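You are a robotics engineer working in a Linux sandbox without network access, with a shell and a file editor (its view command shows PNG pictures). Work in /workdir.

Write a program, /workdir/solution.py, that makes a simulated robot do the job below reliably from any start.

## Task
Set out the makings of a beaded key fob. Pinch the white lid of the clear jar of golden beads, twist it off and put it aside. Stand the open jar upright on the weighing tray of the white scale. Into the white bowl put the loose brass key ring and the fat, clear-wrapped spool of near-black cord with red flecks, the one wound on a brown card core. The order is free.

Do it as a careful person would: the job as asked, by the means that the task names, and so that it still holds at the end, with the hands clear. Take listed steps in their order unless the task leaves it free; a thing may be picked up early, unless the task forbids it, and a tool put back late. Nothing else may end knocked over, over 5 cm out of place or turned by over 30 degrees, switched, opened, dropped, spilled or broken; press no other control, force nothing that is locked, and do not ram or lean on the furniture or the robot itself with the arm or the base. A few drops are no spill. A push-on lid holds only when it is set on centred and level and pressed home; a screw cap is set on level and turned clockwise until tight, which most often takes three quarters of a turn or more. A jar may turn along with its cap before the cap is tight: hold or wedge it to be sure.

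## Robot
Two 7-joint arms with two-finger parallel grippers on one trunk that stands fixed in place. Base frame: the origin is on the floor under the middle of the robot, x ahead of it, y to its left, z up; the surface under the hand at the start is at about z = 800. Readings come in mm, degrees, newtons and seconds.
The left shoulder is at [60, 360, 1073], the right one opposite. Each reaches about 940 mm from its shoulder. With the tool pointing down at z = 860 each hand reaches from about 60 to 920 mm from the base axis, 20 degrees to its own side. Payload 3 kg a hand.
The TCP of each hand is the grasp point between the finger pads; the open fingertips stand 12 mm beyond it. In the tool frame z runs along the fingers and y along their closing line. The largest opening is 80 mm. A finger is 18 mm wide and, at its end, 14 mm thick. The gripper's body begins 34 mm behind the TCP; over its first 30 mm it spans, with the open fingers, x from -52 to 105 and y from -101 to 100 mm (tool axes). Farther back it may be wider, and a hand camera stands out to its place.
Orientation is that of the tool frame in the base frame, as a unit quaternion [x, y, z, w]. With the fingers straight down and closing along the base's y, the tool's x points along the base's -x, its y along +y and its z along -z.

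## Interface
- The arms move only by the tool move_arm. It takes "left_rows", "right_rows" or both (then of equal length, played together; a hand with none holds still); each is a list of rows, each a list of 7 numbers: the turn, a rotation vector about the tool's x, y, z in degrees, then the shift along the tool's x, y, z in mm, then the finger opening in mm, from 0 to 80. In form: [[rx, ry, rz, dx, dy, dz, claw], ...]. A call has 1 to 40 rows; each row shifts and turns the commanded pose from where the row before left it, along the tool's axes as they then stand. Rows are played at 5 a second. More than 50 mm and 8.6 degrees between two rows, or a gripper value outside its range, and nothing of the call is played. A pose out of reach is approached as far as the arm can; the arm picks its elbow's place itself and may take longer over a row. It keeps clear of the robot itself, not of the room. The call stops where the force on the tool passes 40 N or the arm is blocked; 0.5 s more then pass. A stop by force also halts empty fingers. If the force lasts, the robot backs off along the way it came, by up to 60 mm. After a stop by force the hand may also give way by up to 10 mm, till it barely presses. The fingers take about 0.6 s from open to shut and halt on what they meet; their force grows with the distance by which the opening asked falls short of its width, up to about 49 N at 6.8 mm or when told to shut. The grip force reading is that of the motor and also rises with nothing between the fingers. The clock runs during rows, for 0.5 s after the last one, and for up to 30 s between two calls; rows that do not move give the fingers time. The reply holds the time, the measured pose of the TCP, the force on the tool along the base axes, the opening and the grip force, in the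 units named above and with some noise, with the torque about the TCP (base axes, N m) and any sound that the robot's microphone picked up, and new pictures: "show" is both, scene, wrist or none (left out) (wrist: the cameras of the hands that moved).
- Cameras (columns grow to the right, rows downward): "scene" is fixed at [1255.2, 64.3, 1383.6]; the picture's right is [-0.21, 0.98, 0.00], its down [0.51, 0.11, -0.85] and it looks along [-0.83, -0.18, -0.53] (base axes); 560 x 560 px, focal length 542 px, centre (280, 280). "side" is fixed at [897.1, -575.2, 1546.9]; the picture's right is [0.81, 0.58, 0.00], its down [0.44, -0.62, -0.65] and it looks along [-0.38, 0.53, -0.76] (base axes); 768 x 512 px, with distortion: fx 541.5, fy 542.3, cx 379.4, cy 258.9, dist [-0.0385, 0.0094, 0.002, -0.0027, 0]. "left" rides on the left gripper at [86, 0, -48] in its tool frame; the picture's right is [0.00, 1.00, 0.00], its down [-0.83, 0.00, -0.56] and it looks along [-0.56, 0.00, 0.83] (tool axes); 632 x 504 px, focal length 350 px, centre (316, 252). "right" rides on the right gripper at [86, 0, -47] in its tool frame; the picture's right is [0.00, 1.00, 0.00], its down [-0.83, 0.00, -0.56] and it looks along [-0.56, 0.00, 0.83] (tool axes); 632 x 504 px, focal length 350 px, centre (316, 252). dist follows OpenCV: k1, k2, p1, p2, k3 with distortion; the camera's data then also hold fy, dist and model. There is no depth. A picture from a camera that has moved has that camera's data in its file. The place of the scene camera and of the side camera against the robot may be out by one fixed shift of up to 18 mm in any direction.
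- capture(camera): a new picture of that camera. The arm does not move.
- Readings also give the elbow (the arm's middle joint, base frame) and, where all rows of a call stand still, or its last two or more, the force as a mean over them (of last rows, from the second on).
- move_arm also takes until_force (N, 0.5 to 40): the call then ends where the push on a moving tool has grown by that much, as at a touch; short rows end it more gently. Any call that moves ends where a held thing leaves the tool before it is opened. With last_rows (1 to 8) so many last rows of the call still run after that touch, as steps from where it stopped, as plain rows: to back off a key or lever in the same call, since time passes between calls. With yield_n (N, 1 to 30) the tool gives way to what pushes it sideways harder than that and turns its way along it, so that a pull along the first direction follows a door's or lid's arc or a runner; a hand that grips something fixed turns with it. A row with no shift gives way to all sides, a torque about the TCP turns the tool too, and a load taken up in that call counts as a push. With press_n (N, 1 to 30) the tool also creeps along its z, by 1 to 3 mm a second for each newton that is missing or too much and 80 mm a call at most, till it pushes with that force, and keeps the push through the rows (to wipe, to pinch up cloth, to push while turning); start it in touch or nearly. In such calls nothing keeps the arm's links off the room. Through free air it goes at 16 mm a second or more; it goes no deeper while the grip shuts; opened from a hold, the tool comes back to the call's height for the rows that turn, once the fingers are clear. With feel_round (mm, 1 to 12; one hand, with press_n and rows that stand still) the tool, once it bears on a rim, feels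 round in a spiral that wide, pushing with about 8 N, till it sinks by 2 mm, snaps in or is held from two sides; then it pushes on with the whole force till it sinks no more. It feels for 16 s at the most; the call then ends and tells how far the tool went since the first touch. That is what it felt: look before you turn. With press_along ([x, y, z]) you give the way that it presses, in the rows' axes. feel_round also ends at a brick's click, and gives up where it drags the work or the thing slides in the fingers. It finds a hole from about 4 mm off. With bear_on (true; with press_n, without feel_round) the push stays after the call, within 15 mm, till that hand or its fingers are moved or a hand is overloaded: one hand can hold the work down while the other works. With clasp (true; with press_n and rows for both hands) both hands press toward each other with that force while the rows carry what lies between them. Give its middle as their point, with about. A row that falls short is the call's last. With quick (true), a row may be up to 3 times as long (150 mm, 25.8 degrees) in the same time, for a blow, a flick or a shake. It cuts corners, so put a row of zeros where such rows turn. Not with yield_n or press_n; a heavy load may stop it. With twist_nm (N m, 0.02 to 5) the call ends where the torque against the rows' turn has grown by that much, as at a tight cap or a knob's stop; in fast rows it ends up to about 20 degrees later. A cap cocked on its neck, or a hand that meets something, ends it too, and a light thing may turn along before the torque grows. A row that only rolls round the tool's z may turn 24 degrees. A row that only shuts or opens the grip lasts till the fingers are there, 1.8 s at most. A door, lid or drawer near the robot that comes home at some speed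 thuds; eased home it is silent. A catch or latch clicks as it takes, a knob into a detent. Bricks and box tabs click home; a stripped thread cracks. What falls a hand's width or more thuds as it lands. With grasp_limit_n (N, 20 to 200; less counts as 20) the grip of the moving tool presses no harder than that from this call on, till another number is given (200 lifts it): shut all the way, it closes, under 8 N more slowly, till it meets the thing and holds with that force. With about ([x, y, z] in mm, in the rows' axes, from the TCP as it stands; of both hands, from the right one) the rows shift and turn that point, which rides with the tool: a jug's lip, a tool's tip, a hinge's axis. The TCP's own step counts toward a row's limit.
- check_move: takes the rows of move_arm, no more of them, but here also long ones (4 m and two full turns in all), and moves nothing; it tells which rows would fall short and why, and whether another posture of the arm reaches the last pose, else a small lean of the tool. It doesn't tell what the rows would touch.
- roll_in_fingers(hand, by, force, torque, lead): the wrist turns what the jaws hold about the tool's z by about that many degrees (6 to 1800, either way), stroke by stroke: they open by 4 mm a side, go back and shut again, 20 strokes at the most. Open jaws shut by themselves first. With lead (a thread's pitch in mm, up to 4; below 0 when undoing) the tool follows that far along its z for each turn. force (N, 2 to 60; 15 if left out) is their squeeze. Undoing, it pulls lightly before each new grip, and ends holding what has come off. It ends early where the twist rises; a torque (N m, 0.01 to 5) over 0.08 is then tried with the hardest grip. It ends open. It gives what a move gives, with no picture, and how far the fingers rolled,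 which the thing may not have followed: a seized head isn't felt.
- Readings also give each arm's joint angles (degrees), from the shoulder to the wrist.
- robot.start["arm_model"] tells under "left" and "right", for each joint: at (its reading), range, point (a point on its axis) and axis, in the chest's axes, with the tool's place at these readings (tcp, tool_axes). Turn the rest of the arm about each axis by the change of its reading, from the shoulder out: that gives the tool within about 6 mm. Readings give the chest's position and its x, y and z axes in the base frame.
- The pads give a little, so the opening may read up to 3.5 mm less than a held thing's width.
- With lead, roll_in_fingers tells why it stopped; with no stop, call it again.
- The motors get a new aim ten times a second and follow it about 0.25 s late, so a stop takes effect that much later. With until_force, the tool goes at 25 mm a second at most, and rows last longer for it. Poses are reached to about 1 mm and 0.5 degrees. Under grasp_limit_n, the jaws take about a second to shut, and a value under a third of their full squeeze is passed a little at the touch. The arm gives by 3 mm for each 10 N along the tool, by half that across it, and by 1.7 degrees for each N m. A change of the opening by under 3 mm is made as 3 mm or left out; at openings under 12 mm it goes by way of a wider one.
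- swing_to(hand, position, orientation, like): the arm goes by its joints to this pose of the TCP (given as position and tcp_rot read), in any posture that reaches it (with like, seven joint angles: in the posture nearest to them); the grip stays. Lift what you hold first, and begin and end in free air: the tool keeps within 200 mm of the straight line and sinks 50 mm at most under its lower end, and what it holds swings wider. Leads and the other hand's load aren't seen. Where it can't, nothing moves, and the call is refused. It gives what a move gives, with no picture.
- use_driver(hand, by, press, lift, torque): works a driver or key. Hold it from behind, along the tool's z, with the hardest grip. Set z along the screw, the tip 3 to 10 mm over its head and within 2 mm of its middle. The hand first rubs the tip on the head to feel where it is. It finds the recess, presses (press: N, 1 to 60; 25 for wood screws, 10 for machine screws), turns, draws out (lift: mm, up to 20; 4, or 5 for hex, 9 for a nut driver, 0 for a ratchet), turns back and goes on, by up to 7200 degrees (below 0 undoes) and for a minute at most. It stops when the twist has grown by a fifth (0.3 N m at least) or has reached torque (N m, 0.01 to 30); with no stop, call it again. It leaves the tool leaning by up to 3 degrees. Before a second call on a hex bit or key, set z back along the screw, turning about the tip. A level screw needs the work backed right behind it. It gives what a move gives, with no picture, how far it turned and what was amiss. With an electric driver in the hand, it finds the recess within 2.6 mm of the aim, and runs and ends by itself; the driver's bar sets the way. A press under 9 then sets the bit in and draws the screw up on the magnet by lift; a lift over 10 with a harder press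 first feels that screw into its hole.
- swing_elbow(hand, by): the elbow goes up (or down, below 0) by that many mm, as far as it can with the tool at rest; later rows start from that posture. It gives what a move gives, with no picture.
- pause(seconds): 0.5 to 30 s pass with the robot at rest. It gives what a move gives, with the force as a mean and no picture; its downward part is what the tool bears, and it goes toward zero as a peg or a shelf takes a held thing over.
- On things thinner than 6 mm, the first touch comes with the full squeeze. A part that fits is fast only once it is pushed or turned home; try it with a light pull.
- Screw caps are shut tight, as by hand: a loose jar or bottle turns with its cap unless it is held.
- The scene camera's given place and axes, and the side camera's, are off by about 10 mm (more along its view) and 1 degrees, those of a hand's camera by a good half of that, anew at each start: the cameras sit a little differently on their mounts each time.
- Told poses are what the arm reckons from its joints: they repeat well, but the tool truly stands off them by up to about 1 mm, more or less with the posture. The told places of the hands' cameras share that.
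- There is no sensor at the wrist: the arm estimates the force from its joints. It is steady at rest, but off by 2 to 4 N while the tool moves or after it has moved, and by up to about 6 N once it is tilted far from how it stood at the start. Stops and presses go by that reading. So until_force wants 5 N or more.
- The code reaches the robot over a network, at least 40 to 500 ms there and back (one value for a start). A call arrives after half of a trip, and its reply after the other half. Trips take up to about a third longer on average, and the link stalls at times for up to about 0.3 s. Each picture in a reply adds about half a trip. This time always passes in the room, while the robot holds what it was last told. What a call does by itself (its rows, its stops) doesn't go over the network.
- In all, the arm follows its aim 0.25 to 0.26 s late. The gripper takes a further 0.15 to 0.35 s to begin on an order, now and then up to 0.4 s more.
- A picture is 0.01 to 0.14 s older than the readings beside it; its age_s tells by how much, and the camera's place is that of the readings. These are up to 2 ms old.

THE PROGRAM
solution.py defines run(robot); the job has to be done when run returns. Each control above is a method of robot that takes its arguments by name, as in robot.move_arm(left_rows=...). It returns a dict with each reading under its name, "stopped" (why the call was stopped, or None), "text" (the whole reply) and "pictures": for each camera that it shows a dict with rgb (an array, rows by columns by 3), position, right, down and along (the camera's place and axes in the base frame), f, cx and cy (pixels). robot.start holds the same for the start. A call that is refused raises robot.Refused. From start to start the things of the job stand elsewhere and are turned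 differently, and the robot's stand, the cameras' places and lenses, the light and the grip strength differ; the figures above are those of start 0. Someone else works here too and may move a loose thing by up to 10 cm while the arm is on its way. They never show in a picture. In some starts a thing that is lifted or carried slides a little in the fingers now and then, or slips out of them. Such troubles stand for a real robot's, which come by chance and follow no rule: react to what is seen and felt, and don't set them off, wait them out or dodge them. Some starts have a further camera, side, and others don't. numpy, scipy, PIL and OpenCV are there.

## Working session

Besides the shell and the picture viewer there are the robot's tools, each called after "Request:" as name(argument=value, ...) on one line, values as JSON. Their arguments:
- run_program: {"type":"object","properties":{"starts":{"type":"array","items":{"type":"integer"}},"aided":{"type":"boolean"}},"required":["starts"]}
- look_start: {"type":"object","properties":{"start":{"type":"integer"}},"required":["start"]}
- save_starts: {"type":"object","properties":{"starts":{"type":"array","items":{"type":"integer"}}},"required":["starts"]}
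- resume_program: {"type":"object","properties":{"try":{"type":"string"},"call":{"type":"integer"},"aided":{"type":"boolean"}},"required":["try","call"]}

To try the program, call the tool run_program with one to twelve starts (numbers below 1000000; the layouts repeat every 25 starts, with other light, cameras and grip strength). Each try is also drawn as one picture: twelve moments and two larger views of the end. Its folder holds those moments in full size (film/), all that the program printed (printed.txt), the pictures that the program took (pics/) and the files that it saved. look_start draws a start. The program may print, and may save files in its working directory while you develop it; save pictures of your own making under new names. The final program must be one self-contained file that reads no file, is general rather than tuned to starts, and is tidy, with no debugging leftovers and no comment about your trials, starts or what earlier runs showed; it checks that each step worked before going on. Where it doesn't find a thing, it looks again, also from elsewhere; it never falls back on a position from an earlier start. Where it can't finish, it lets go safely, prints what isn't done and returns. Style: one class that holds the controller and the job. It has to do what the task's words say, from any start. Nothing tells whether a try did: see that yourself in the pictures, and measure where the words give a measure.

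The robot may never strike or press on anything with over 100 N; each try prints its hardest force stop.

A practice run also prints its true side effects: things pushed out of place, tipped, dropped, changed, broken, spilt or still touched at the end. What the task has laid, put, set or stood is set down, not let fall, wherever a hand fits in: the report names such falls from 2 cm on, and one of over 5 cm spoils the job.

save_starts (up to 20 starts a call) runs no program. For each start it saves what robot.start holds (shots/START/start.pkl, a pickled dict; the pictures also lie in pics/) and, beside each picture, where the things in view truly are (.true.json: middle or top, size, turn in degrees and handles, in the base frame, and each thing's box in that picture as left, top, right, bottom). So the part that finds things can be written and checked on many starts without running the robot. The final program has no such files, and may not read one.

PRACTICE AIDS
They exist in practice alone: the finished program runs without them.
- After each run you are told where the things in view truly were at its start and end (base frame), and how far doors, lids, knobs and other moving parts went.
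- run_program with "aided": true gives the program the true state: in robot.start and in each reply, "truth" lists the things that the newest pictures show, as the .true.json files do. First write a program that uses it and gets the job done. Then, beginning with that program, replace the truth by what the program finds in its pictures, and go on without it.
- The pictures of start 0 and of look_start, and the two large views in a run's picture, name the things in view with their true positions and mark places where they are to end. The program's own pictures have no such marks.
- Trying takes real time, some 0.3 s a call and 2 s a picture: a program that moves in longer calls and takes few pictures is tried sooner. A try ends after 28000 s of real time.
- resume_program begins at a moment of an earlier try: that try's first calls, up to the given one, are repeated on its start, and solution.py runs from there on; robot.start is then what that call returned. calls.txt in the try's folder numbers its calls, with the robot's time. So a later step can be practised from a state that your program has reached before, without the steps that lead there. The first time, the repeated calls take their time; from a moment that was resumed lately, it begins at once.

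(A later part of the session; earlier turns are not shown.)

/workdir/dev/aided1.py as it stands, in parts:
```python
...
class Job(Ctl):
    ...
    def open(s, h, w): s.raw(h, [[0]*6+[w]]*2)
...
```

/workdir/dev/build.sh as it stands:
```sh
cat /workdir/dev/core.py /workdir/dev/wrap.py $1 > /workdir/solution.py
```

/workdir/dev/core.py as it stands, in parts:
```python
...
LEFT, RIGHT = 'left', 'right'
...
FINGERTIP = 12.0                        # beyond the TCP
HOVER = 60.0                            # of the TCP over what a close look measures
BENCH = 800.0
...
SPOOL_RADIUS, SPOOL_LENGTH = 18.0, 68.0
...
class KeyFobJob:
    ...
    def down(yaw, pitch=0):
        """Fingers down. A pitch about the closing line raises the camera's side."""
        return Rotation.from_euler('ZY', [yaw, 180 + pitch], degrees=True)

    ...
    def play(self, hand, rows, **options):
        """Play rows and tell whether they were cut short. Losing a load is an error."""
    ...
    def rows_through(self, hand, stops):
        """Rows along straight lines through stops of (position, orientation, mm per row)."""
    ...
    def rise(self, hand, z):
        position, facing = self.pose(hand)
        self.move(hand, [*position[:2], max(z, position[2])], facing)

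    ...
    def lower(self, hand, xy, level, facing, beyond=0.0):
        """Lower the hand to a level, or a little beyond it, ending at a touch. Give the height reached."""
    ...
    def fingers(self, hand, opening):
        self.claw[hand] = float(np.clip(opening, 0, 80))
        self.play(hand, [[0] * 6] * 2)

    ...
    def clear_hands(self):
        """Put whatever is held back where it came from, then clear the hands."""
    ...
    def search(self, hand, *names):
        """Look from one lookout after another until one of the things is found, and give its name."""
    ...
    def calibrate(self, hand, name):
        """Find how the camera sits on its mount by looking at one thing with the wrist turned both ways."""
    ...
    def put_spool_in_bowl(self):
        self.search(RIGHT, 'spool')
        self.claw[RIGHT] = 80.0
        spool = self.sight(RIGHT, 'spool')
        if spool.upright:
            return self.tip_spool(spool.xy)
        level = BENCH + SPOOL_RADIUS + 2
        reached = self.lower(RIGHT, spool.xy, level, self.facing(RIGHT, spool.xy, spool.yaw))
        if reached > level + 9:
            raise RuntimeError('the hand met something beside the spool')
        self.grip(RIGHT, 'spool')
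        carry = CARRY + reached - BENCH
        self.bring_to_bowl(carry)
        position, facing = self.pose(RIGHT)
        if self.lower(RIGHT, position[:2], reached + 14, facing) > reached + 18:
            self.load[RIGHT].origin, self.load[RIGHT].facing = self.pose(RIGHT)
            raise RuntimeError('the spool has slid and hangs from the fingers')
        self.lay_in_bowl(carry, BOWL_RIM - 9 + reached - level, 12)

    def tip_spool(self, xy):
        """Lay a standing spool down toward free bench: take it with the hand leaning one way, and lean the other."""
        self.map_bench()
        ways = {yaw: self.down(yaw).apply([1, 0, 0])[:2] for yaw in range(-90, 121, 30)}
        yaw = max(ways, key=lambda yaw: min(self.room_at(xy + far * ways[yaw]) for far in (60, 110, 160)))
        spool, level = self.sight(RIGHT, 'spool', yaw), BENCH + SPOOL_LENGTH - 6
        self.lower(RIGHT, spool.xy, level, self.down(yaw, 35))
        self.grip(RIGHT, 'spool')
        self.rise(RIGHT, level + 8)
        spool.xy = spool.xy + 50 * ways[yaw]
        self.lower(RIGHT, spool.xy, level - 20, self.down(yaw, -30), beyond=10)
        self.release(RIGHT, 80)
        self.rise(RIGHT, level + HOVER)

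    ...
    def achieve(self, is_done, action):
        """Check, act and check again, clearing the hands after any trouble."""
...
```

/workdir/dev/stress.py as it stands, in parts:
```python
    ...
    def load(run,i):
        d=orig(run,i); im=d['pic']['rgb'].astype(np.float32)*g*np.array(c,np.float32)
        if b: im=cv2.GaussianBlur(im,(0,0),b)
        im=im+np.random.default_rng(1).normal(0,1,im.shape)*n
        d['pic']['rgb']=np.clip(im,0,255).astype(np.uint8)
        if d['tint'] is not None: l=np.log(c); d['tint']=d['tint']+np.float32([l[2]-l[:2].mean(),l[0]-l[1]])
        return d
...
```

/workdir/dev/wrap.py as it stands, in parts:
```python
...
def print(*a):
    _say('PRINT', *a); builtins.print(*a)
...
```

Request:
run_program(starts=[167,168,169,170,171,172,173,174,175,176,177,179])

```text
start 167: the program ran to its end; ended at 231 s after 120 calls; force stops 0; side effects: none; picture: runs/045_start167/film.png
truly, at the start (base frame, mm): bead jar middle [690.0, -85.0, 846.0], turned 29.0 degrees; wrapped red and teal spool middle [661.0, -281.0, 818.0], turned -90.0 degrees; bead bowl top [567.0, 60.0, 807.0], turned -49.0 degrees; brass key ring middle [605.0, -73.0, 802.0], turned 86.0 degrees; bench scale pan top [628.0, 240.0, 818.0], turned -90.0 degrees; bead jar lid middle [690.0, -85.0, 889.0], turned 29.0 degrees; navy twin pack middle [812.0, -210.0, 814.0], turned -93.0 degrees; jade blue cord spool middle [853.0, -91.0, 922.0], turned -90.0 degrees; bench scale tare button middle [524.0, 185.0, 819.0], slid to -0.0 (shut 0.0, open 2.0); bench scale middle [610.0, 240.0, 809.0], turned -90.0 degrees; slate twin pack middle [820.0, -164.0, 814.0], turned -110.0 degrees; whale-fall blue cord spool middle [853.0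, -61.0, 922.0], turned -90.0 degrees; kraft sample tray middle [870.0, -70.0, 944.0], turned -90.0 degrees; moonlight blue cord spool middle [882.0, -62.0, 956.0], turned -90.0 degrees; prussian blue cord spool middle [853.0, -32.0, 922.0], turned -90.0 degrees; mailing box lid middle [806.0, -550.0, 842.0], turned to -0.0 degrees (shut 0.0, open 115.0)
truly, at the end (base frame, mm): bead jar middle [624.0, 240.0, 864.0], turned -76.0 degrees; wrapped red and teal spool middle [556.0, 71.0, 840.0], turned -102.0 degrees; bead bowl top [567.0, 60.0, 807.0], turned -49.0 degrees; brass key ring middle [566.0, 60.0, 809.0], turned -21.0 degrees; bench scale pan top [628.0, 240.0, 818.0], turned -90.0 degrees; bead jar lid middle [556.0, -350.0, 807.0], turned 129.0 degrees; order card middle [570.0, 670.0, 800.0], turned -94.0 degrees; bench scale middle [610.0, 240.0, 809.0], turned -90.0 degrees; bench scale tare button middle [524.0, 185.0, 819.0], slid to -0.0 (shut 0.0, open 2.0); sponge middle [570.0, -750.0, 816.0]
truly, parts that move: bench scale tare button slides from 0 (shut) to 2 (open) mm: -0 at the start, -0 to -0 on the way, -0 at the end; mailing box lid turns from 0 (shut) to 115 (open) degrees: -0 at the start, -0 to -0 on the way, -0 at the end
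Trouble: the open jar slipped out of the fingers.
Done: the lid twisted off and put aside
Done: the open jar on the scale
Done: the key ring in the bowl
Done: the spool in the bowl

start 168: the program ran to its end; ended at 375 s after 175 calls; force stops 0; side effects: none; picture: runs/045_start168/film.png
truly, at the start (base frame, mm): bead jar middle [713.0, -242.0, 846.0], turned 100.0 degrees; wrapped red and teal spool middle [761.0, -331.0, 818.0], turned -90.0 degrees; bead bowl top [652.0, -5.0, 807.0], turned 138.0 degrees; brass key ring middle [611.0, -117.0, 802.0], turned 169.0 degrees; bench scale pan top [728.0, 190.0, 818.0], turned -90.0 degrees; bead jar lid middle [713.0, -242.0, 889.0], turned 100.0 degrees; bench scale tare button middle [624.0, 135.0, 819.0], slid to -0.0 (shut 0.0, open 2.0); bench scale middle [710.0, 190.0, 809.0], turned -90.0 degrees; bead bowl middle [652.0, -5.0, 823.0], turned 138.0 degrees; wrapped lilac spool middle [877.0, 91.0, 814.0], turned 174.0 degrees; wrapped coral spool middle [888.0, 136.0, 814.0], turned 72.0 degrees; wrapped ivory spool middle [904.0, 243.0, 814.0], turned 46.0 degrees; empty bobbin middle [885.0, 345.0, 822.0], turned 110.0 degrees; blossom twin pack middle [935.0, 189.0, 814.0], turned -52.0 degrees; blue cord cone middle [955.0, 300.0, 862.0], turned -90.0 degrees; iceland blue cord spool middle [953.0, -52.0, 922.0], turned -90.0 degrees
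truly, at the end (base frame, mm): bead jar middle [735.0, 203.0, 864.0], turned -151.0 degrees; wrapped red and teal spool middle [632.0, 22.0, 834.0], turned -89.0 degrees; bead bowl top [649.0, 6.0, 807.0], turned 138.0 degrees; brass key ring middle [650.0, 6.0, 809.0], turned 96.0 degrees; bench scale pan top [728.0, 190.0, 818.0], turned -90.0 degrees; bead jar lid middle [677.0, -430.0, 807.0], turned 18.0 degrees; order card middle [670.0, 620.0, 800.0], turned -94.0 degrees
truly, parts that move: bench scale tare button slides from 0 (shut) to 2 (open) mm: -0 at the start, -0 to -0 on the way, -0 at the end; mailing box lid turns from 0 (shut) to 115 (open) degrees: -0 at the start, -0 to -0 on the way, -0 at the end
Trouble: the closed jar is not to be seen.
Done: the lid twisted off and put aside
Done: the open jar on the scale
Done: the key ring in the bowl
Done: the spool in the bowl

start 169: the program ran to its end; ended at 262 s after 131 calls; force stops 0; side effects: brass key ring was let fall 3 cm into its place; picture: runs/045_start169/film.png
truly, at the start (base frame, mm): bead jar middle [581.0, -131.0, 846.0], turned 126.0 degrees; wrapped red and teal spool middle [711.0, -281.0, 818.0], turned -90.0 degrees; bead bowl top [648.0, 64.0, 807.0], turned -127.0 degrees; brass key ring middle [562.0, -40.0, 802.0], turned 169.0 degrees; bench scale pan top [678.0, 240.0, 818.0], turned -90.0 degrees; bead jar lid middle [581.0, -131.0, 889.0], turned 126.0 degrees; bench scale tare button middle [574.0, 185.0, 819.0], slid to -0.0 (shut 0.0, open 2.0); bead bowl middle [648.0, 64.0, 823.0], turned -127.0 degrees; bench scale middle [660.0, 240.0, 809.0], turned -90.0 degrees; wrapped lilac spool middle [827.0, 141.0, 814.0], turned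 174.0 degrees; wrapped coral spool middle [838.0, 186.0, 814.0], turned 72.0 degrees; iceland blue cord spool middle [903.0, -2.0, 922.0], turned -90.0 degrees; sea blue cord spool middle [932.0, -3.0, 956.0], turned -90.0 degrees; prussian blue cord spool middle [903.0, -32.0, 922.0], turned -90.0 degrees
truly, at the end (base frame, mm): bead jar middle [669.0, 248.0, 864.0], turned 39.0 degrees; wrapped red and teal spool middle [638.0, 74.0, 841.0], turned -106.0 degrees; bead bowl top [648.0, 64.0, 807.0], turned -127.0 degrees; brass key ring middle [648.0, 58.0, 809.0], turned 134.0 degrees; bench scale pan top [678.0, 240.0, 818.0], turned -90.0 degrees; bead jar lid middle [696.0, -411.0, 807.0], turned 169.0 degrees; order card middle [620.0, 670.0, 800.0], turned -94.0 degrees; bench scale tare button middle [574.0, 185.0, 819.0], slid to -0.0 (shut 0.0, open 2.0); bench scale middle [660.0, 240.0, 809.0], turned -90.0 degrees
truly, parts that move: bench scale tare button slides from 0 (shut) to 2 (open) mm: -0 at the start, -0 to -0 on the way, -0 at the end; mailing box lid turns from 0 (shut) to 115 (open) degrees: -0 at the start, -0 to -0 on the way, -0 at the end
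Trouble: the lid slipped out of the fingers.
Trouble: the ring slipped out of the fingers.
Done: the lid twisted off and put aside
Done: the open jar on the scale
Done: the key ring in the bowl
Done: the spool in the bowl

start 170: the program ran to its end; ended at 206 s after 110 calls; force stops 0; side effects: none; picture: runs/045_start170/film.png
truly, at the start (base frame, mm): bead jar middle [727.0, -8.0, 846.0], turned -93.0 degrees; wrapped red and teal spool middle [661.0, -281.0, 818.0], turned -90.0 degrees; bead bowl top [594.0, 47.0, 807.0], turned -52.0 degrees; brass key ring middle [527.0, -60.0, 802.0], turned 47.0 degrees; bench scale pan top [628.0, 240.0, 818.0], turned -90.0 degrees; bead jar lid middle [727.0, -8.0, 889.0], turned -93.0 degrees; bead bowl middle [594.0, 47.0, 823.0], turned -52.0 degrees; jade blue cord spool middle [853.0, -91.0, 922.0], turned -90.0 degrees; whale-fall blue cord spool middle [853.0, -61.0, 922.0], turned -90.0 degrees; bench scale middle [610.0, 240.0, 809.0], turned -90.0 degrees; bench scale tare button middle [524.0, 185.0, 819.0], slid to -0.0 (shut 0.0, open 2.0); kraft sample tray middle [870.0, -70.0, 944.0], turned -90.0 degrees; navy twin pack middle [812.0, -210.0, 814.0], turned -93.0 degrees; prussian blue cord spool middle [853.0, -32.0, 922.0], turned -90.0 degrees; moonlight blue cord spool middle [882.0, -62.0, 956.0], turned -90.0 degrees; slate twin pack middle [820.0, -164.0, 814.0], turned -110.0 degrees
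truly, at the end (base frame, mm): bead jar middle [635.0, 238.0, 864.0], turned 178.0 degrees; wrapped red and teal spool middle [584.0, 57.0, 839.0], turned -104.0 degrees; bead bowl top [594.0, 47.0, 807.0], turned -52.0 degrees; brass key ring middle [593.0, 47.0, 809.0], turned -12.0 degrees; bench scale pan top [628.0, 240.0, 818.0], turned -90.0 degrees; order card middle [570.0, 670.0, 800.0], turned -94.0 degrees; bead jar lid middle [568.0, -235.0, 807.0], turned 17.0 degrees; bench scale middle [610.0, 240.0, 809.0], turned -90.0 degrees; bench scale tare button middle [524.0, 185.0, 819.0], slid to -0.0 (shut 0.0, open 2.0); sponge middle [570.0, -750.0, 816.0]
truly, parts that move: bench scale tare button slides from 0 (shut) to 2 (open) mm: -0 at the start, -0 to -0 on the way, -0 at the end; mailing box lid turns from 0 (shut) to 115 (open) degrees: -0 at the start, -0 to -0 on the way, -0 at the end
Done: the lid twisted off and put aside
Done: the open jar on the scale
Done: the key ring in the bowl
Done: the spool in the bowl

start 171: the program ran to its end; ended at 354 s after 193 calls; force stops 0; side effects: none; picture: runs/045_start171/film.png
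truly, at the start (base frame, mm): bead jar middle [617.0, -213.0, 846.0], turned 174.0 degrees; wrapped red and teal spool middle [711.0, -281.0, 818.0], turned -90.0 degrees; bead bowl top [626.0, 73.0, 807.0], turned 72.0 degrees; brass key ring middle [610.0, -48.0, 802.0], turned -158.0 degrees; bench scale pan top [678.0, 240.0, 818.0], turned -90.0 degrees; bead jar lid middle [617.0, -213.0, 889.0], turned 174.0 degrees; bench scale tare button middle [574.0, 185.0, 819.0], slid to -0.0 (shut 0.0, open 2.0); bead bowl middle [626.0, 73.0, 823.0], turned 72.0 degrees; bench scale middle [660.0, 240.0, 809.0], turned -90.0 degrees; navy twin pack middle [862.0, -210.0, 814.0], turned -93.0 degrees; jade blue cord spool middle [903.0, -91.0, 922.0], turned -90.0 degrees; slate twin pack middle [870.0, -163.0, 814.0], turned -110.0 degrees; whale-fall blue cord spool middle [903.0, -61.0, 922.0], turned -90.0 degrees; kraft sample tray middle [920.0, -70.0, 944.0], turned -90.0 degrees; moonlight blue cord spool middle [932.0, -62.0, 956.0], turned -90.0 degrees; prussian blue cord spool middle [903.0, -32.0, 922.0], turned -90.0 degrees
truly, at the end (base frame, mm): bead jar middle [678.0, 248.0, 864.0], turned -106.0 degrees; wrapped red and teal spool middle [622.0, 88.0, 838.0], turned -110.0 degrees; bead bowl top [626.0, 79.0, 807.0], turned 74.0 degrees; brass key ring middle [627.0, 78.0, 809.0], turned 120.0 degrees; bench scale pan top [678.0, 240.0, 818.0], turned -90.0 degrees; bead jar lid middle [613.0, -349.0, 807.0], turned 102.0 degrees; order card middle [620.0, 670.0, 800.0], turned -94.0 degrees; bench scale tare button middle [574.0, 185.0, 819.0], slid to -0.0 (shut 0.0, open 2.0); bench scale middle [660.0, 240.0, 809.0], turned -90.0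 degrees
truly, parts that move: bench scale tare button slides from 0 (shut) to 2 (open) mm: -0 at the start, -0 to -0 on the way, -0 at the end; mailing box lid turns from 0 (shut) to 115 (open) degrees: -0 at the start, -0 to -0 on the way, -0 at the end
Trouble: the closed jar slipped out of the fingers.
Trouble: the spool slipped out of the fingers.
Trouble: the fingers closed to 0 mm, which is not the spool.
Done: the lid twisted off and put aside
Done: the open jar on the scale
Done: the key ring in the bowl
Done: the spool in the bowl

start 172: the program ran to its end; ended at 213 s after 110 calls; force stops 0; side effects: none; picture: runs/045_start172/film.png
truly, at the start (base frame, mm): bead jar middle [673.0, -44.0, 846.0], turned -5.0 degrees; wrapped red and teal spool middle [661.0, -281.0, 818.0], turned -90.0 degrees; bead bowl top [648.0, 71.0, 807.0], turned 71.0 degrees; brass key ring middle [610.0, -74.0, 802.0], turned -82.0 degrees; bench scale pan top [628.0, 240.0, 818.0], turned -90.0 degrees; bead jar lid middle [673.0, -44.0, 889.0], turned -5.0 degrees; jade blue cord spool middle [853.0, -91.0, 922.0], turned -90.0 degrees; kraft sample tray middle [870.0, -70.0, 944.0], turned -90.0 degrees; whale-fall blue cord spool middle [853.0, -61.0, 922.0], turned -90.0 degrees; moonlight blue cord spool middle [882.0, -62.0, 956.0], turned -90.0 degrees; prussian blue cord spool middle [853.0, -32.0, 922.0], turned -90.0 degrees; wave blue cord spool middle [882.0, -32.0, 956.0], turned -90.0 degrees; navy twin pack middle [812.0, -210.0, 814.0], turned -93.0 degrees; bench scale tare button middle [524.0, 185.0, 819.0], slid to -0.0 (shut 0.0, open 2.0); slate twin pack middle [820.0, -164.0, 814.0], turned -110.0 degrees; iceland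 blue cord spool middle [853.0, -2.0, 922.0], turned -90.0 degrees
truly, at the end (base frame, mm): bead jar middle [624.0, 254.0, 864.0], turned -107.0 degrees; wrapped red and teal spool middle [639.0, 80.0, 840.0], turned -100.0 degrees; bead bowl top [648.0, 71.0, 807.0], turned 71.0 degrees; brass key ring middle [646.0, 71.0, 809.0], turned -157.0 degrees; bench scale pan top [628.0, 240.0, 818.0], turned -90.0 degrees; bead jar lid middle [563.0, -356.0, 807.0], turned 102.0 degrees; bench scale middle [610.0, 240.0, 809.0], turned -90.0 degrees; bench scale tare button middle [524.0, 185.0, 819.0], slid to -0.0 (shut 0.0, open 2.0); sponge middle [570.0, -750.0, 816.0]
truly, parts that move: bench scale tare button slides from 0 (shut) to 2 (open) mm: -0 at the start, -0 to -0 on the way, -0 at the end; mailing box lid turns from 0 (shut) to 115 (open) degrees: -0 at the start, -0 to -0 on the way, -0 at the end
Done: the lid twisted off and put aside
Done: the open jar on the scale
Done: the key ring in the bowl
Done: the spool in the bowl

start 173: the program ran to its end; ended at 213 s after 112 calls; force stops 0; side effects: none; picture: runs/045_start173/film.png
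truly, at the start (base frame, mm): bead jar middle [578.0, -354.0, 846.0], turned 7.0 degrees; wrapped red and teal spool middle [711.0, -281.0, 818.0], turned -90.0 degrees; bead bowl top [693.0, 77.0, 807.0], turned 0.0 degrees; brass key ring middle [666.0, -30.0, 802.0], turned -164.0 degrees; bench scale pan top [678.0, 240.0, 818.0], turned -90.0 degrees; bead jar lid middle [578.0, -354.0, 889.0], turned 7.0 degrees; bench scale tare button middle [574.0, 185.0, 819.0], slid to -0.0 (shut 0.0, open 2.0); bead bowl middle [693.0, 77.0, 823.0], turned 0.0 degrees; bench scale middle [660.0, 240.0, 809.0], turned -90.0 degrees; wrapped lilac spool middle [827.0, 142.0, 814.0], turned 174.0 degrees; wrapped coral spool middle [838.0, 186.0, 814.0], turned 72.0 degrees; iceland blue cord spool middle [903.0, -2.0, 922.0], turned -90.0 degrees; sea blue cord spool middle [932.0, -3.0, 956.0], turned -90.0 degrees; prussian blue cord spool middle [903.0, -32.0, 922.0], turned -90.0 degrees; wrapped dusky rose spool middle [849.0, 8.0, 815.0], turned -17.0 degrees; wrapped ivory spool middle [854.0, 294.0, 814.0], turned 46.0 degrees
truly, at the end (base frame, mm): bead jar middle [676.0, 241.0, 864.0], turned -76.0 degrees; wrapped red and teal spool middle [677.0, 92.0, 835.0], turned -90.0 degrees; bead bowl top [695.0, 77.0, 807.0], turned -1.0 degrees; brass key ring middle [696.0, 78.0, 809.0], turned 120.0 degrees; bench scale pan top [678.0, 240.0, 818.0], turned -90.0 degrees; order card middle [620.0, 670.0, 800.0], turned -94.0 degrees; bench scale tare button middle [574.0, 185.0, 819.0], slid to -0.0 (shut 0.0, open 2.0); bench scale middle [660.0, 240.0, 809.0], turned -90.0 degrees
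truly, parts that move: bench scale tare button slides from 0 (shut) to 2 (open) mm: -0 at the start, -0 to -0 on the way, -0 at the end; mailing box lid turns from 0 (shut) to 115 (open) degrees: -0 at the start, -0 to -0 on the way, -0 at the end
Done: the lid twisted off and put aside
Done: the open jar on the scale
Done: the key ring in the bowl
Done: the spool in the bowl

start 174: the program ran to its end; ended at 214 s after 107 calls; force stops 0; side effects: none; picture: runs/045_start174/film.png
truly, at the start (base frame, mm): bead jar middle [604.0, -269.0, 846.0], turned 140.0 degrees; wrapped red and teal spool middle [711.0, -281.0, 818.0], turned -90.0 degrees; bead bowl top [672.0, 48.0, 807.0], turned 167.0 degrees; brass key ring middle [663.0, -31.0, 802.0], turned 98.0 degrees; bench scale pan top [678.0, 240.0, 818.0], turned -90.0 degrees; bead jar lid middle [604.0, -269.0, 889.0], turned 140.0 degrees; bench scale tare button middle [574.0, 185.0, 819.0], slid to -0.0 (shut 0.0, open 2.0); bead bowl middle [672.0, 48.0, 823.0], turned 167.0 degrees; bench scale middle [660.0, 240.0, 809.0], turned -90.0 degrees; navy twin pack middle [862.0, -211.0, 814.0], turned -93.0 degrees; jade blue cord spool middle [903.0, -91.0, 922.0], turned -90.0 degrees; slate twin pack middle [870.0, -164.0, 814.0], turned -110.0 degrees; whale-fall blue cord spool middle [903.0, -61.0, 922.0], turned -90.0 degrees; kraft sample tray middle [920.0, -70.0, 944.0], turned -90.0 degrees; moonlight blue cord spool middle [932.0, -62.0, 956.0], turned -90.0 degrees; wrapped lilac spool middle [827.0, 141.0, 814.0], turned 174.0 degrees
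truly, at the end (base frame, mm): bead jar middle [667.0, 225.0, 864.0], turned 45.0 degrees; wrapped red and teal spool middle [661.0, 59.0, 840.0], turned -96.0 degrees; bead bowl top [672.0, 48.0, 807.0], turned 167.0 degrees; brass key ring middle [671.0, 49.0, 809.0], turned 13.0 degrees; bench scale pan top [678.0, 240.0, 818.0], turned -90.0 degrees; bead jar lid middle [614.0, -386.0, 807.0], turned -110.0 degrees; order card middle [620.0, 670.0, 800.0], turned -94.0 degrees; bench scale tare button middle [574.0, 185.0, 819.0], slid to -0.0 (shut 0.0, open 2.0); bench scale middle [660.0, 240.0, 809.0], turned -90.0 degrees
truly, parts that move: bench scale tare button slides from 0 (shut) to 2 (open) mm: -0 at the start, -0 to -0 on the way, -0 at the end; mailing box lid turns from 0 (shut) to 115 (open) degrees: -0 at the start, -0 to -0 on the way, -0 at the end
Done: the lid twisted off and put aside
Done: the open jar on the scale
Done: the key ring in the bowl
Done: the spool in the bowl

start 175: the program ran to its end; ended at 206 s after 112 calls; force stops 0; side effects: none; picture: runs/045_start175/film.png
truly, at the start (base frame, mm): bead jar middle [607.0, -393.0, 846.0], turned -58.0 degrees; wrapped red and teal spool middle [711.0, -331.0, 818.0], turned -90.0 degrees; bead bowl top [692.0, 10.0, 807.0], turned -104.0 degrees; brass key ring middle [543.0, -74.0, 802.0], turned 144.0 degrees; bench scale pan top [678.0, 190.0, 818.0], turned -90.0 degrees; bead jar lid middle [607.0, -393.0, 889.0], turned -58.0 degrees; bench scale tare button middle [574.0, 135.0, 819.0], slid to -0.0 (shut 0.0, open 2.0); bench scale middle [660.0, 190.0, 809.0], turned -90.0 degrees; bead bowl middle [692.0, 10.0, 823.0], turned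 -104.0 degrees; wrapped lilac spool middle [827.0, 92.0, 814.0], turned 174.0 degrees; wrapped coral spool middle [838.0, 136.0, 814.0], turned 72.0 degrees; iceland blue cord spool middle [903.0, -52.0, 922.0], turned -90.0 degrees; sea blue cord spool middle [932.0, -53.0, 956.0], turned -90.0 degrees; wrapped ivory spool middle [854.0, 244.0, 814.0], turned 46.0 degrees; prussian blue cord spool middle [903.0, -82.0, 922.0], turned -90.0 degrees; blossom twin pack middle [885.0, 189.0, 814.0], turned -52.0 degrees
truly, at the end (base frame, mm): bead jar middle [678.0, 198.0, 864.0], turned -154.0 degrees; wrapped red and teal spool middle [683.0, 22.0, 840.0], turned -103.0 degrees; bead bowl top [693.0, 10.0, 807.0], turned -104.0 degrees; brass key ring middle [691.0, 11.0, 809.0], turned 144.0 degrees; bench scale pan top [678.0, 190.0, 818.0], turned -90.0 degrees; order card middle [620.0, 620.0, 800.0], turned -94.0 degrees; bead jar lid middle [615.0, -244.0, 807.0], turned 51.0 degrees
truly, parts that move: bench scale tare button slides from 0 (shut) to 2 (open) mm: -0 at the start, -0 to -0 on the way, -0 at the end; mailing box lid turns from 0 (shut) to 115 (open) degrees: -0 at the start, -0 to -0 on the way, -0 at the end
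Done: the lid twisted off and put aside
Done: the open jar on the scale
Done: the key ring in the bowl
Done: the spool in the bowl

start 176: the program ran to its end; ended at 224 s after 120 calls; force stops 0; side effects: none; picture: runs/045_start176/film.png
truly, at the start (base frame, mm): bead jar middle [690.0, -250.0, 846.0], turned -15.0 degrees; wrapped red and teal spool middle [661.0, -331.0, 818.0], turned -90.0 degrees; bead bowl top [576.0, 15.0, 807.0], turned -150.0 degrees; brass key ring middle [513.0, -88.0, 802.0], turned 175.0 degrees; bench scale pan top [628.0, 190.0, 818.0], turned -90.0 degrees; bead jar lid middle [690.0, -250.0, 889.0], turned -15.0 degrees; bench scale tare button middle [524.0, 135.0, 819.0], slid to -0.0 (shut 0.0, open 2.0); bead bowl middle [576.0, 15.0, 823.0], turned -150.0 degrees; bench scale middle [610.0, 190.0, 809.0], turned -90.0 degrees; jade blue cord spool middle [853.0, -141.0, 922.0], turned -90.0 degrees; navy twin pack middle [812.0, -260.0, 814.0], turned -93.0 degrees; whale-fall blue cord spool middle [853.0, -111.0, 922.0], turned -90.0 degrees; kraft sample tray middle [870.0, -120.0, 944.0], turned -90.0 degrees; slate twin pack middle [820.0, -213.0, 814.0], turned -110.0 degrees; moonlight blue cord spool middle [882.0, -112.0, 956.0], turned -90.0 degrees; prussian blue cord spool middle [853.0, -82.0, 922.0], turned -90.0 degrees
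truly, at the end (base frame, mm): bead jar middle [630.0, 176.0, 864.0], turned -108.0 degrees; wrapped red and teal spool middle [573.0, 33.0, 831.0], turned -159.0 degrees; bead bowl top [576.0, 16.0, 807.0], turned -149.0 degrees; brass key ring middle [574.0, 20.0, 809.0], turned 79.0 degrees; bench scale pan top [628.0, 190.0, 818.0], turned -90.0 degrees; order card middle [570.0, 620.0, 800.0], turned -94.0 degrees; bead jar lid middle [569.0, -289.0, 807.0], turned 93.0 degrees; bench scale middle [610.0, 190.0, 809.0], turned -90.0 degrees
truly, parts that move: bench scale tare button slides from 0 (shut) to 2 (open) mm: -0 at the start, -0 to -0 on the way, -0 at the end; mailing box lid turns from 0 (shut) to 115 (open) degrees: -0 at the start, -0 to -0 on the way, -0 at the end
Done: the lid twisted off and put aside
Done: the open jar on the scale
Done: the key ring in the bowl
Done: the spool in the bowl

start 177: the program ran to its end; ended at 204 s after 111 calls; force stops 0; side effects: none; picture: runs/045_start177/film.png
truly, at the start (base frame, mm): bead jar middle [636.0, -361.0, 846.0], turned 100.0 degrees; wrapped red and teal spool middle [761.0, -331.0, 818.0], turned -90.0 degrees; bead bowl top [655.0, 18.0, 807.0], turned 176.0 degrees; brass key ring middle [643.0, -92.0, 802.0], turned -29.0 degrees; bench scale pan top [728.0, 190.0, 818.0], turned -90.0 degrees; bead jar lid middle [636.0, -361.0, 889.0], turned 100.0 degrees; bench scale tare button middle [624.0, 135.0, 819.0], slid to -0.0 (shut 0.0, open 2.0); bead bowl middle [655.0, 18.0, 823.0], turned 176.0 degrees; bench scale middle [710.0, 190.0, 809.0], turned -90.0 degrees
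truly, at the end (base frame, mm): bead jar middle [720.0, 176.0, 864.0], turned 20.0 degrees; wrapped red and teal spool middle [637.0, 31.0, 835.0], turned -84.0 degrees; bead bowl top [656.0, 18.0, 807.0], turned 177.0 degrees; brass key ring middle [655.0, 19.0, 809.0], turned -112.0 degrees; bench scale pan top [728.0, 190.0, 818.0], turned -90.0 degrees; bead jar lid middle [668.0, -522.0, 807.0], turned -150.0 degrees; order card middle [670.0, 620.0, 800.0], turned -94.0 degrees
truly, parts that move: bench scale tare button slides from 0 (shut) to 2 (open) mm: -0 at the start, -0 to -0 on the way, -0 at the end; mailing box lid turns from 0 (shut) to 115 (open) degrees: -0 at the start, -0 to -0 on the way, -0 at the end; top stock pedestal drawer slides from 0 (shut) to 455 (open) mm: 0 at the start, 0 to 0 on the way, 0 at the end
Done: the lid twisted off and put aside
Done: the open jar on the scale
Done: the key ring in the bowl
Done: the spool in the bowl

start 179: the program ran to its end; ended at 472 s after 240 calls; force stops 0; side effects: bead bowl was pushed out of place; picture: runs/045_start179/film.png
truly, at the start (base frame, mm): bead jar middle [604.0, -166.0, 846.0], turned 13.0 degrees; wrapped red and teal spool middle [661.0, -331.0, 818.0], turned -90.0 degrees; bead bowl top [631.0, 4.0, 807.0], turned 37.0 degrees; brass key ring middle [610.0, -90.0, 802.0], turned -53.0 degrees; bench scale pan top [628.0, 190.0, 818.0], turned -90.0 degrees; bead jar lid middle [604.0, -166.0, 889.0], turned 13.0 degrees; bench scale middle [610.0, 190.0, 809.0], turned -90.0 degrees; bench scale tare button middle [524.0, 135.0, 819.0], slid to -0.0 (shut 0.0, open 2.0); bead bowl middle [631.0, 4.0, 823.0], turned 37.0 degrees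; wrapped lilac spool middle [777.0, 92.0, 814.0], turned 174.0 degrees; wrapped coral spool middle [788.0, 136.0, 814.0], turned 72.0 degrees; iceland blue cord spool middle [853.0, -52.0, 922.0], turned -90.0 degrees; sea blue cord spool middle [882.0, -53.0, 956.0], turned -90.0 degrees; wrapped ivory spool middle [804.0, 244.0, 814.0], turned 46.0 degrees; prussian blue cord spool middle [853.0, -82.0, 922.0], turned -90.0 degrees; wave blue cord spool middle [882.0, -82.0, 956.0], turned -90.0 degrees
truly, at the end (base frame, mm): bead jar middle [629.0, 178.0, 864.0], turned -62.0 degrees; wrapped red and teal spool middle [630.0, -151.0, 811.0], turned -86.0 degrees; bead bowl top [632.0, -87.0, 807.0], turned 57.0 degrees; brass key ring middle [629.0, -95.0, 809.0], turned -103.0 degrees; bench scale pan top [628.0, 190.0, 818.0], turned -90.0 degrees; order card middle [570.0, 620.0, 800.0], turned -94.0 degrees; bead jar lid middle [567.0, -263.0, 807.0], turned 122.0 degrees; bench scale middle [610.0, 190.0, 809.0], turned -90.0 degrees
truly, parts that move: bench scale tare button slides from 0 (shut) to 2 (open) mm: -0 at the start, -0 to -0 on the way, -0 at the end; mailing box lid turns from 0 (shut) to 115 (open) degrees: -0 at the start, -0 to -0 on the way, -0 at the end
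Trouble: the open jar slipped out of the fingers.
Trouble: the spool slipped out of the fingers.
Trouble: the fingers closed to 41 mm, which is not the spool.
Trouble: the fingers closed to 42 mm, which is not the spool.
Trouble: the fingers closed to 43 mm, which is not the spool.
Trouble: the fingers closed to 41 mm, which is not the spool.
Trouble: the fingers closed to 41 mm, which is not the spool.
Trouble: the fingers closed to 41 mm, which is not the spool.
Trouble: the fingers closed to 45 mm, which is not the spool.
Done: the lid twisted off and put aside
Done: the open jar on the scale
Done: the key ring in the bowl
Not done: the spool in the bowl
```

View /workdir/runs/045_start179/film.png

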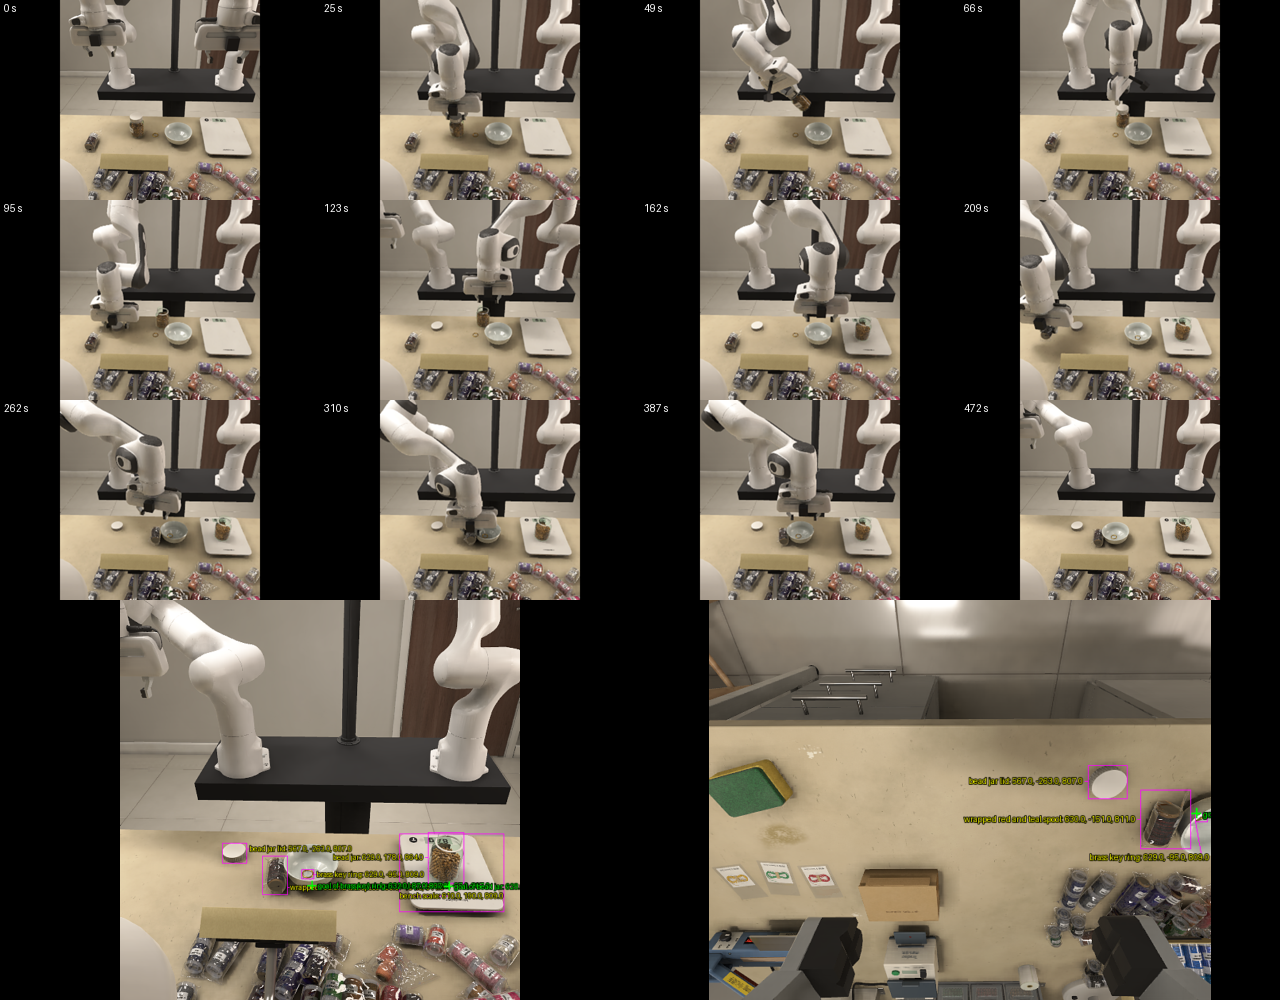

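```bash
cd /workdir; python3 - <<'E'
from PIL import Image, ImageDraw
import glob,json
fs=sorted(glob.glob('runs/045_start179/pics/*right.png'))
calls=[l.split() for l in open('runs/045_start179/calls.txt')]
close=[f for f in fs if json.load(open(f[:-4]+'.json'))['position'][2]<1050]
print(len(fs),len(close)); 
for f in close[-24:]: print(f[-13:],json.load(open(f[:-4]+'.json'))['position'],end='; ')
sel=close[-21:][:16]
W,H=400,319
im=Image.new('RGB',(W*4,H*4))
for k,f in enumerate(sel):
    a=Image.open(f).resize((W,H)); ImageDraw.Draw(a).text((4,4),f.split('/')[-1],fill=(255,0,0))
    im.paste(a,(k%4*W,k//4*H))
im.save('/tmp/a.png')
E
```

```text
45 32
118_right.png [543.5, 2.5, 951.5]; 124_right.png [574.9, -355.6, 974.3]; 126_right.png [585.5, -346.4, 973.8]; 139_right.png [549.9, -27.8, 952.1]; 143_right.png [532.7, -95.3, 973.9]; 156_right.png [547.9, 30.4, 951.7]; 158_right.png [540.3, 16.0, 952.9]; 162_right.png [534.9, -52.9, 973.3]; 165_right.png [546.8, -70.9, 974.0]; 176_right.png [537.0, -14.7, 952.5]; 178_right.png [533.6, -27.9, 952.0]; 183_right.png [537.2, -121.1, 972.7]; 196_right.png [540.2, -59.5, 952.6]; 201_right.png [542.1, -135.2, 973.6]; 213_right.png [544.2, -13.6, 949.2]; 215_right.png [540.7, -26.4, 950.9]; 219_right.png [547.4, -101.8, 972.8]; 232_right.png [533.5, -56.0, 950.9]; 234_right.png [538.8, -70.7, 951.7]; 238_right.png [544.3, -155.1, 973.3]; 251_right.png [543.6, -99.8, 951.9]; 255_right.png [556.4, -193.6, 973.7]; 268_right.png [544.8, -50.9, 951.8]; 277_right.png [543.3, -87.1, 952.2]; 
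```

View /tmp/a.png

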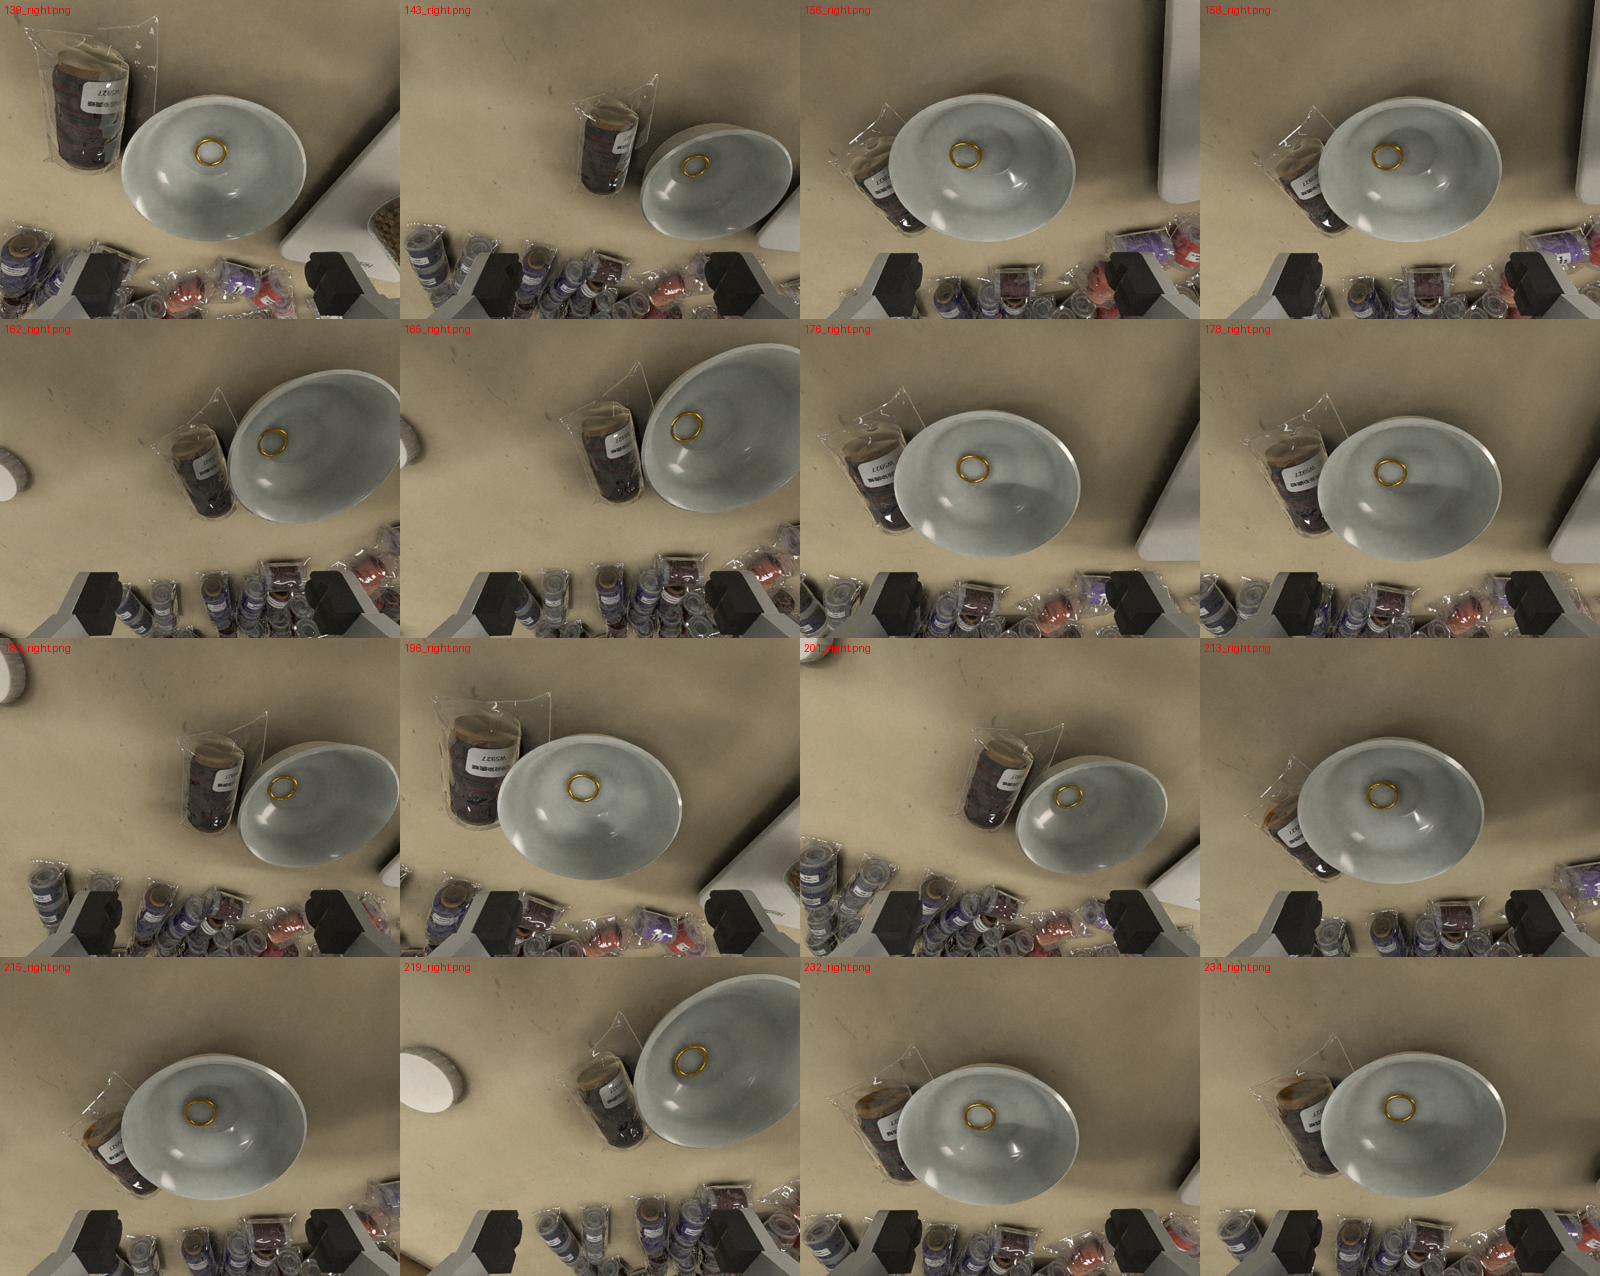

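```bash
cd /workdir; python3 - <<'E'
import glob
fs=sorted(f for f in glob.glob('runs/045_start179/pics/*.png') if '/000_' not in f)
caps=[l.split() for l in open('runs/045_start179/calls.txt') if 'capture' in l]
print(len(fs),len(caps))
for f,c in zip(fs,caps):
    if 110<int(f.split('/')[-1][:3])<160: print(f.split('/')[-1],c)
E
cd dev; python3 - <<'E'
s=open('core.py').read()
s=s.replace('''            return self.tip_spool(spool.xy)
''','''            return self.tip_spool(spool.xy)
        across = self.down(spool.yaw).apply([0, 1, 0])[:2]
        for away in (across, -across):
            if np.linalg.norm(spool.xy - 47 * away - self.seen['bowl'].xy) < 70:
                return self.draw_spool(spool, away)
''')
s=s.replace('''    def tip_spool(self, xy):''','''    def draw_spool(self, spool, away):
        """A spool beside the bowl leaves no room for a finger: press lightly on its top and draw it away."""
        self.fingers(RIGHT, 0)
        xy, facing = spool.xy + 5 * away, self.facing(RIGHT, spool.xy, spool.yaw % 180 - 90)
        top = self.lower(RIGHT, xy, BENCH + 2 * SPOOL_RADIUS + FINGERTIP, facing, beyond=6)
        spool.xy = xy + 70 * away
        self.play(RIGHT, self.rows_through(RIGHT, [([*spool.xy, top], facing, 4)]))
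        self.rise(RIGHT, top + HOVER)

    def tip_spool(self, xy):''')
open('core.py','w').write(s)
E
cat > x5.py <<'E'

ATTEMPTS = 4
def _main(J):
    J.clear_hands(); J.search(RIGHT, 'lid'); J.calibrate(RIGHT, 'lid')
    J.seen['spool'] = SimpleNamespace(xy=np.array([630., -90.]), z=868, yaw=0, upright=False)
    print('spool:', J.achieve(J.spool_is_in_bowl, J.put_spool_in_bowl))
    J.clear_hands()
E
cd ..; sh dev/build.sh /workdir/dev/x5.py
```

```text
53 53
113_right.png ['89', '181.9', 's', 'capture']
118_right.png ['93', '187.4', 's', 'capture']
121_right.png ['96', '193.6', 's', 'capture']
124_right.png ['98', '196.9', 's', 'capture']
126_right.png ['100', '198.3', 's', 'capture']
139_right.png ['111', '222.6', 's', 'capture']
141_right.png ['113', '225.1', 's', 'capture']
143_right.png ['115', '227.6', 's', 'capture']
156_right.png ['126', '254.5', 's', 'capture']
158_right.png ['128', '256.6', 's', 'capture']
```

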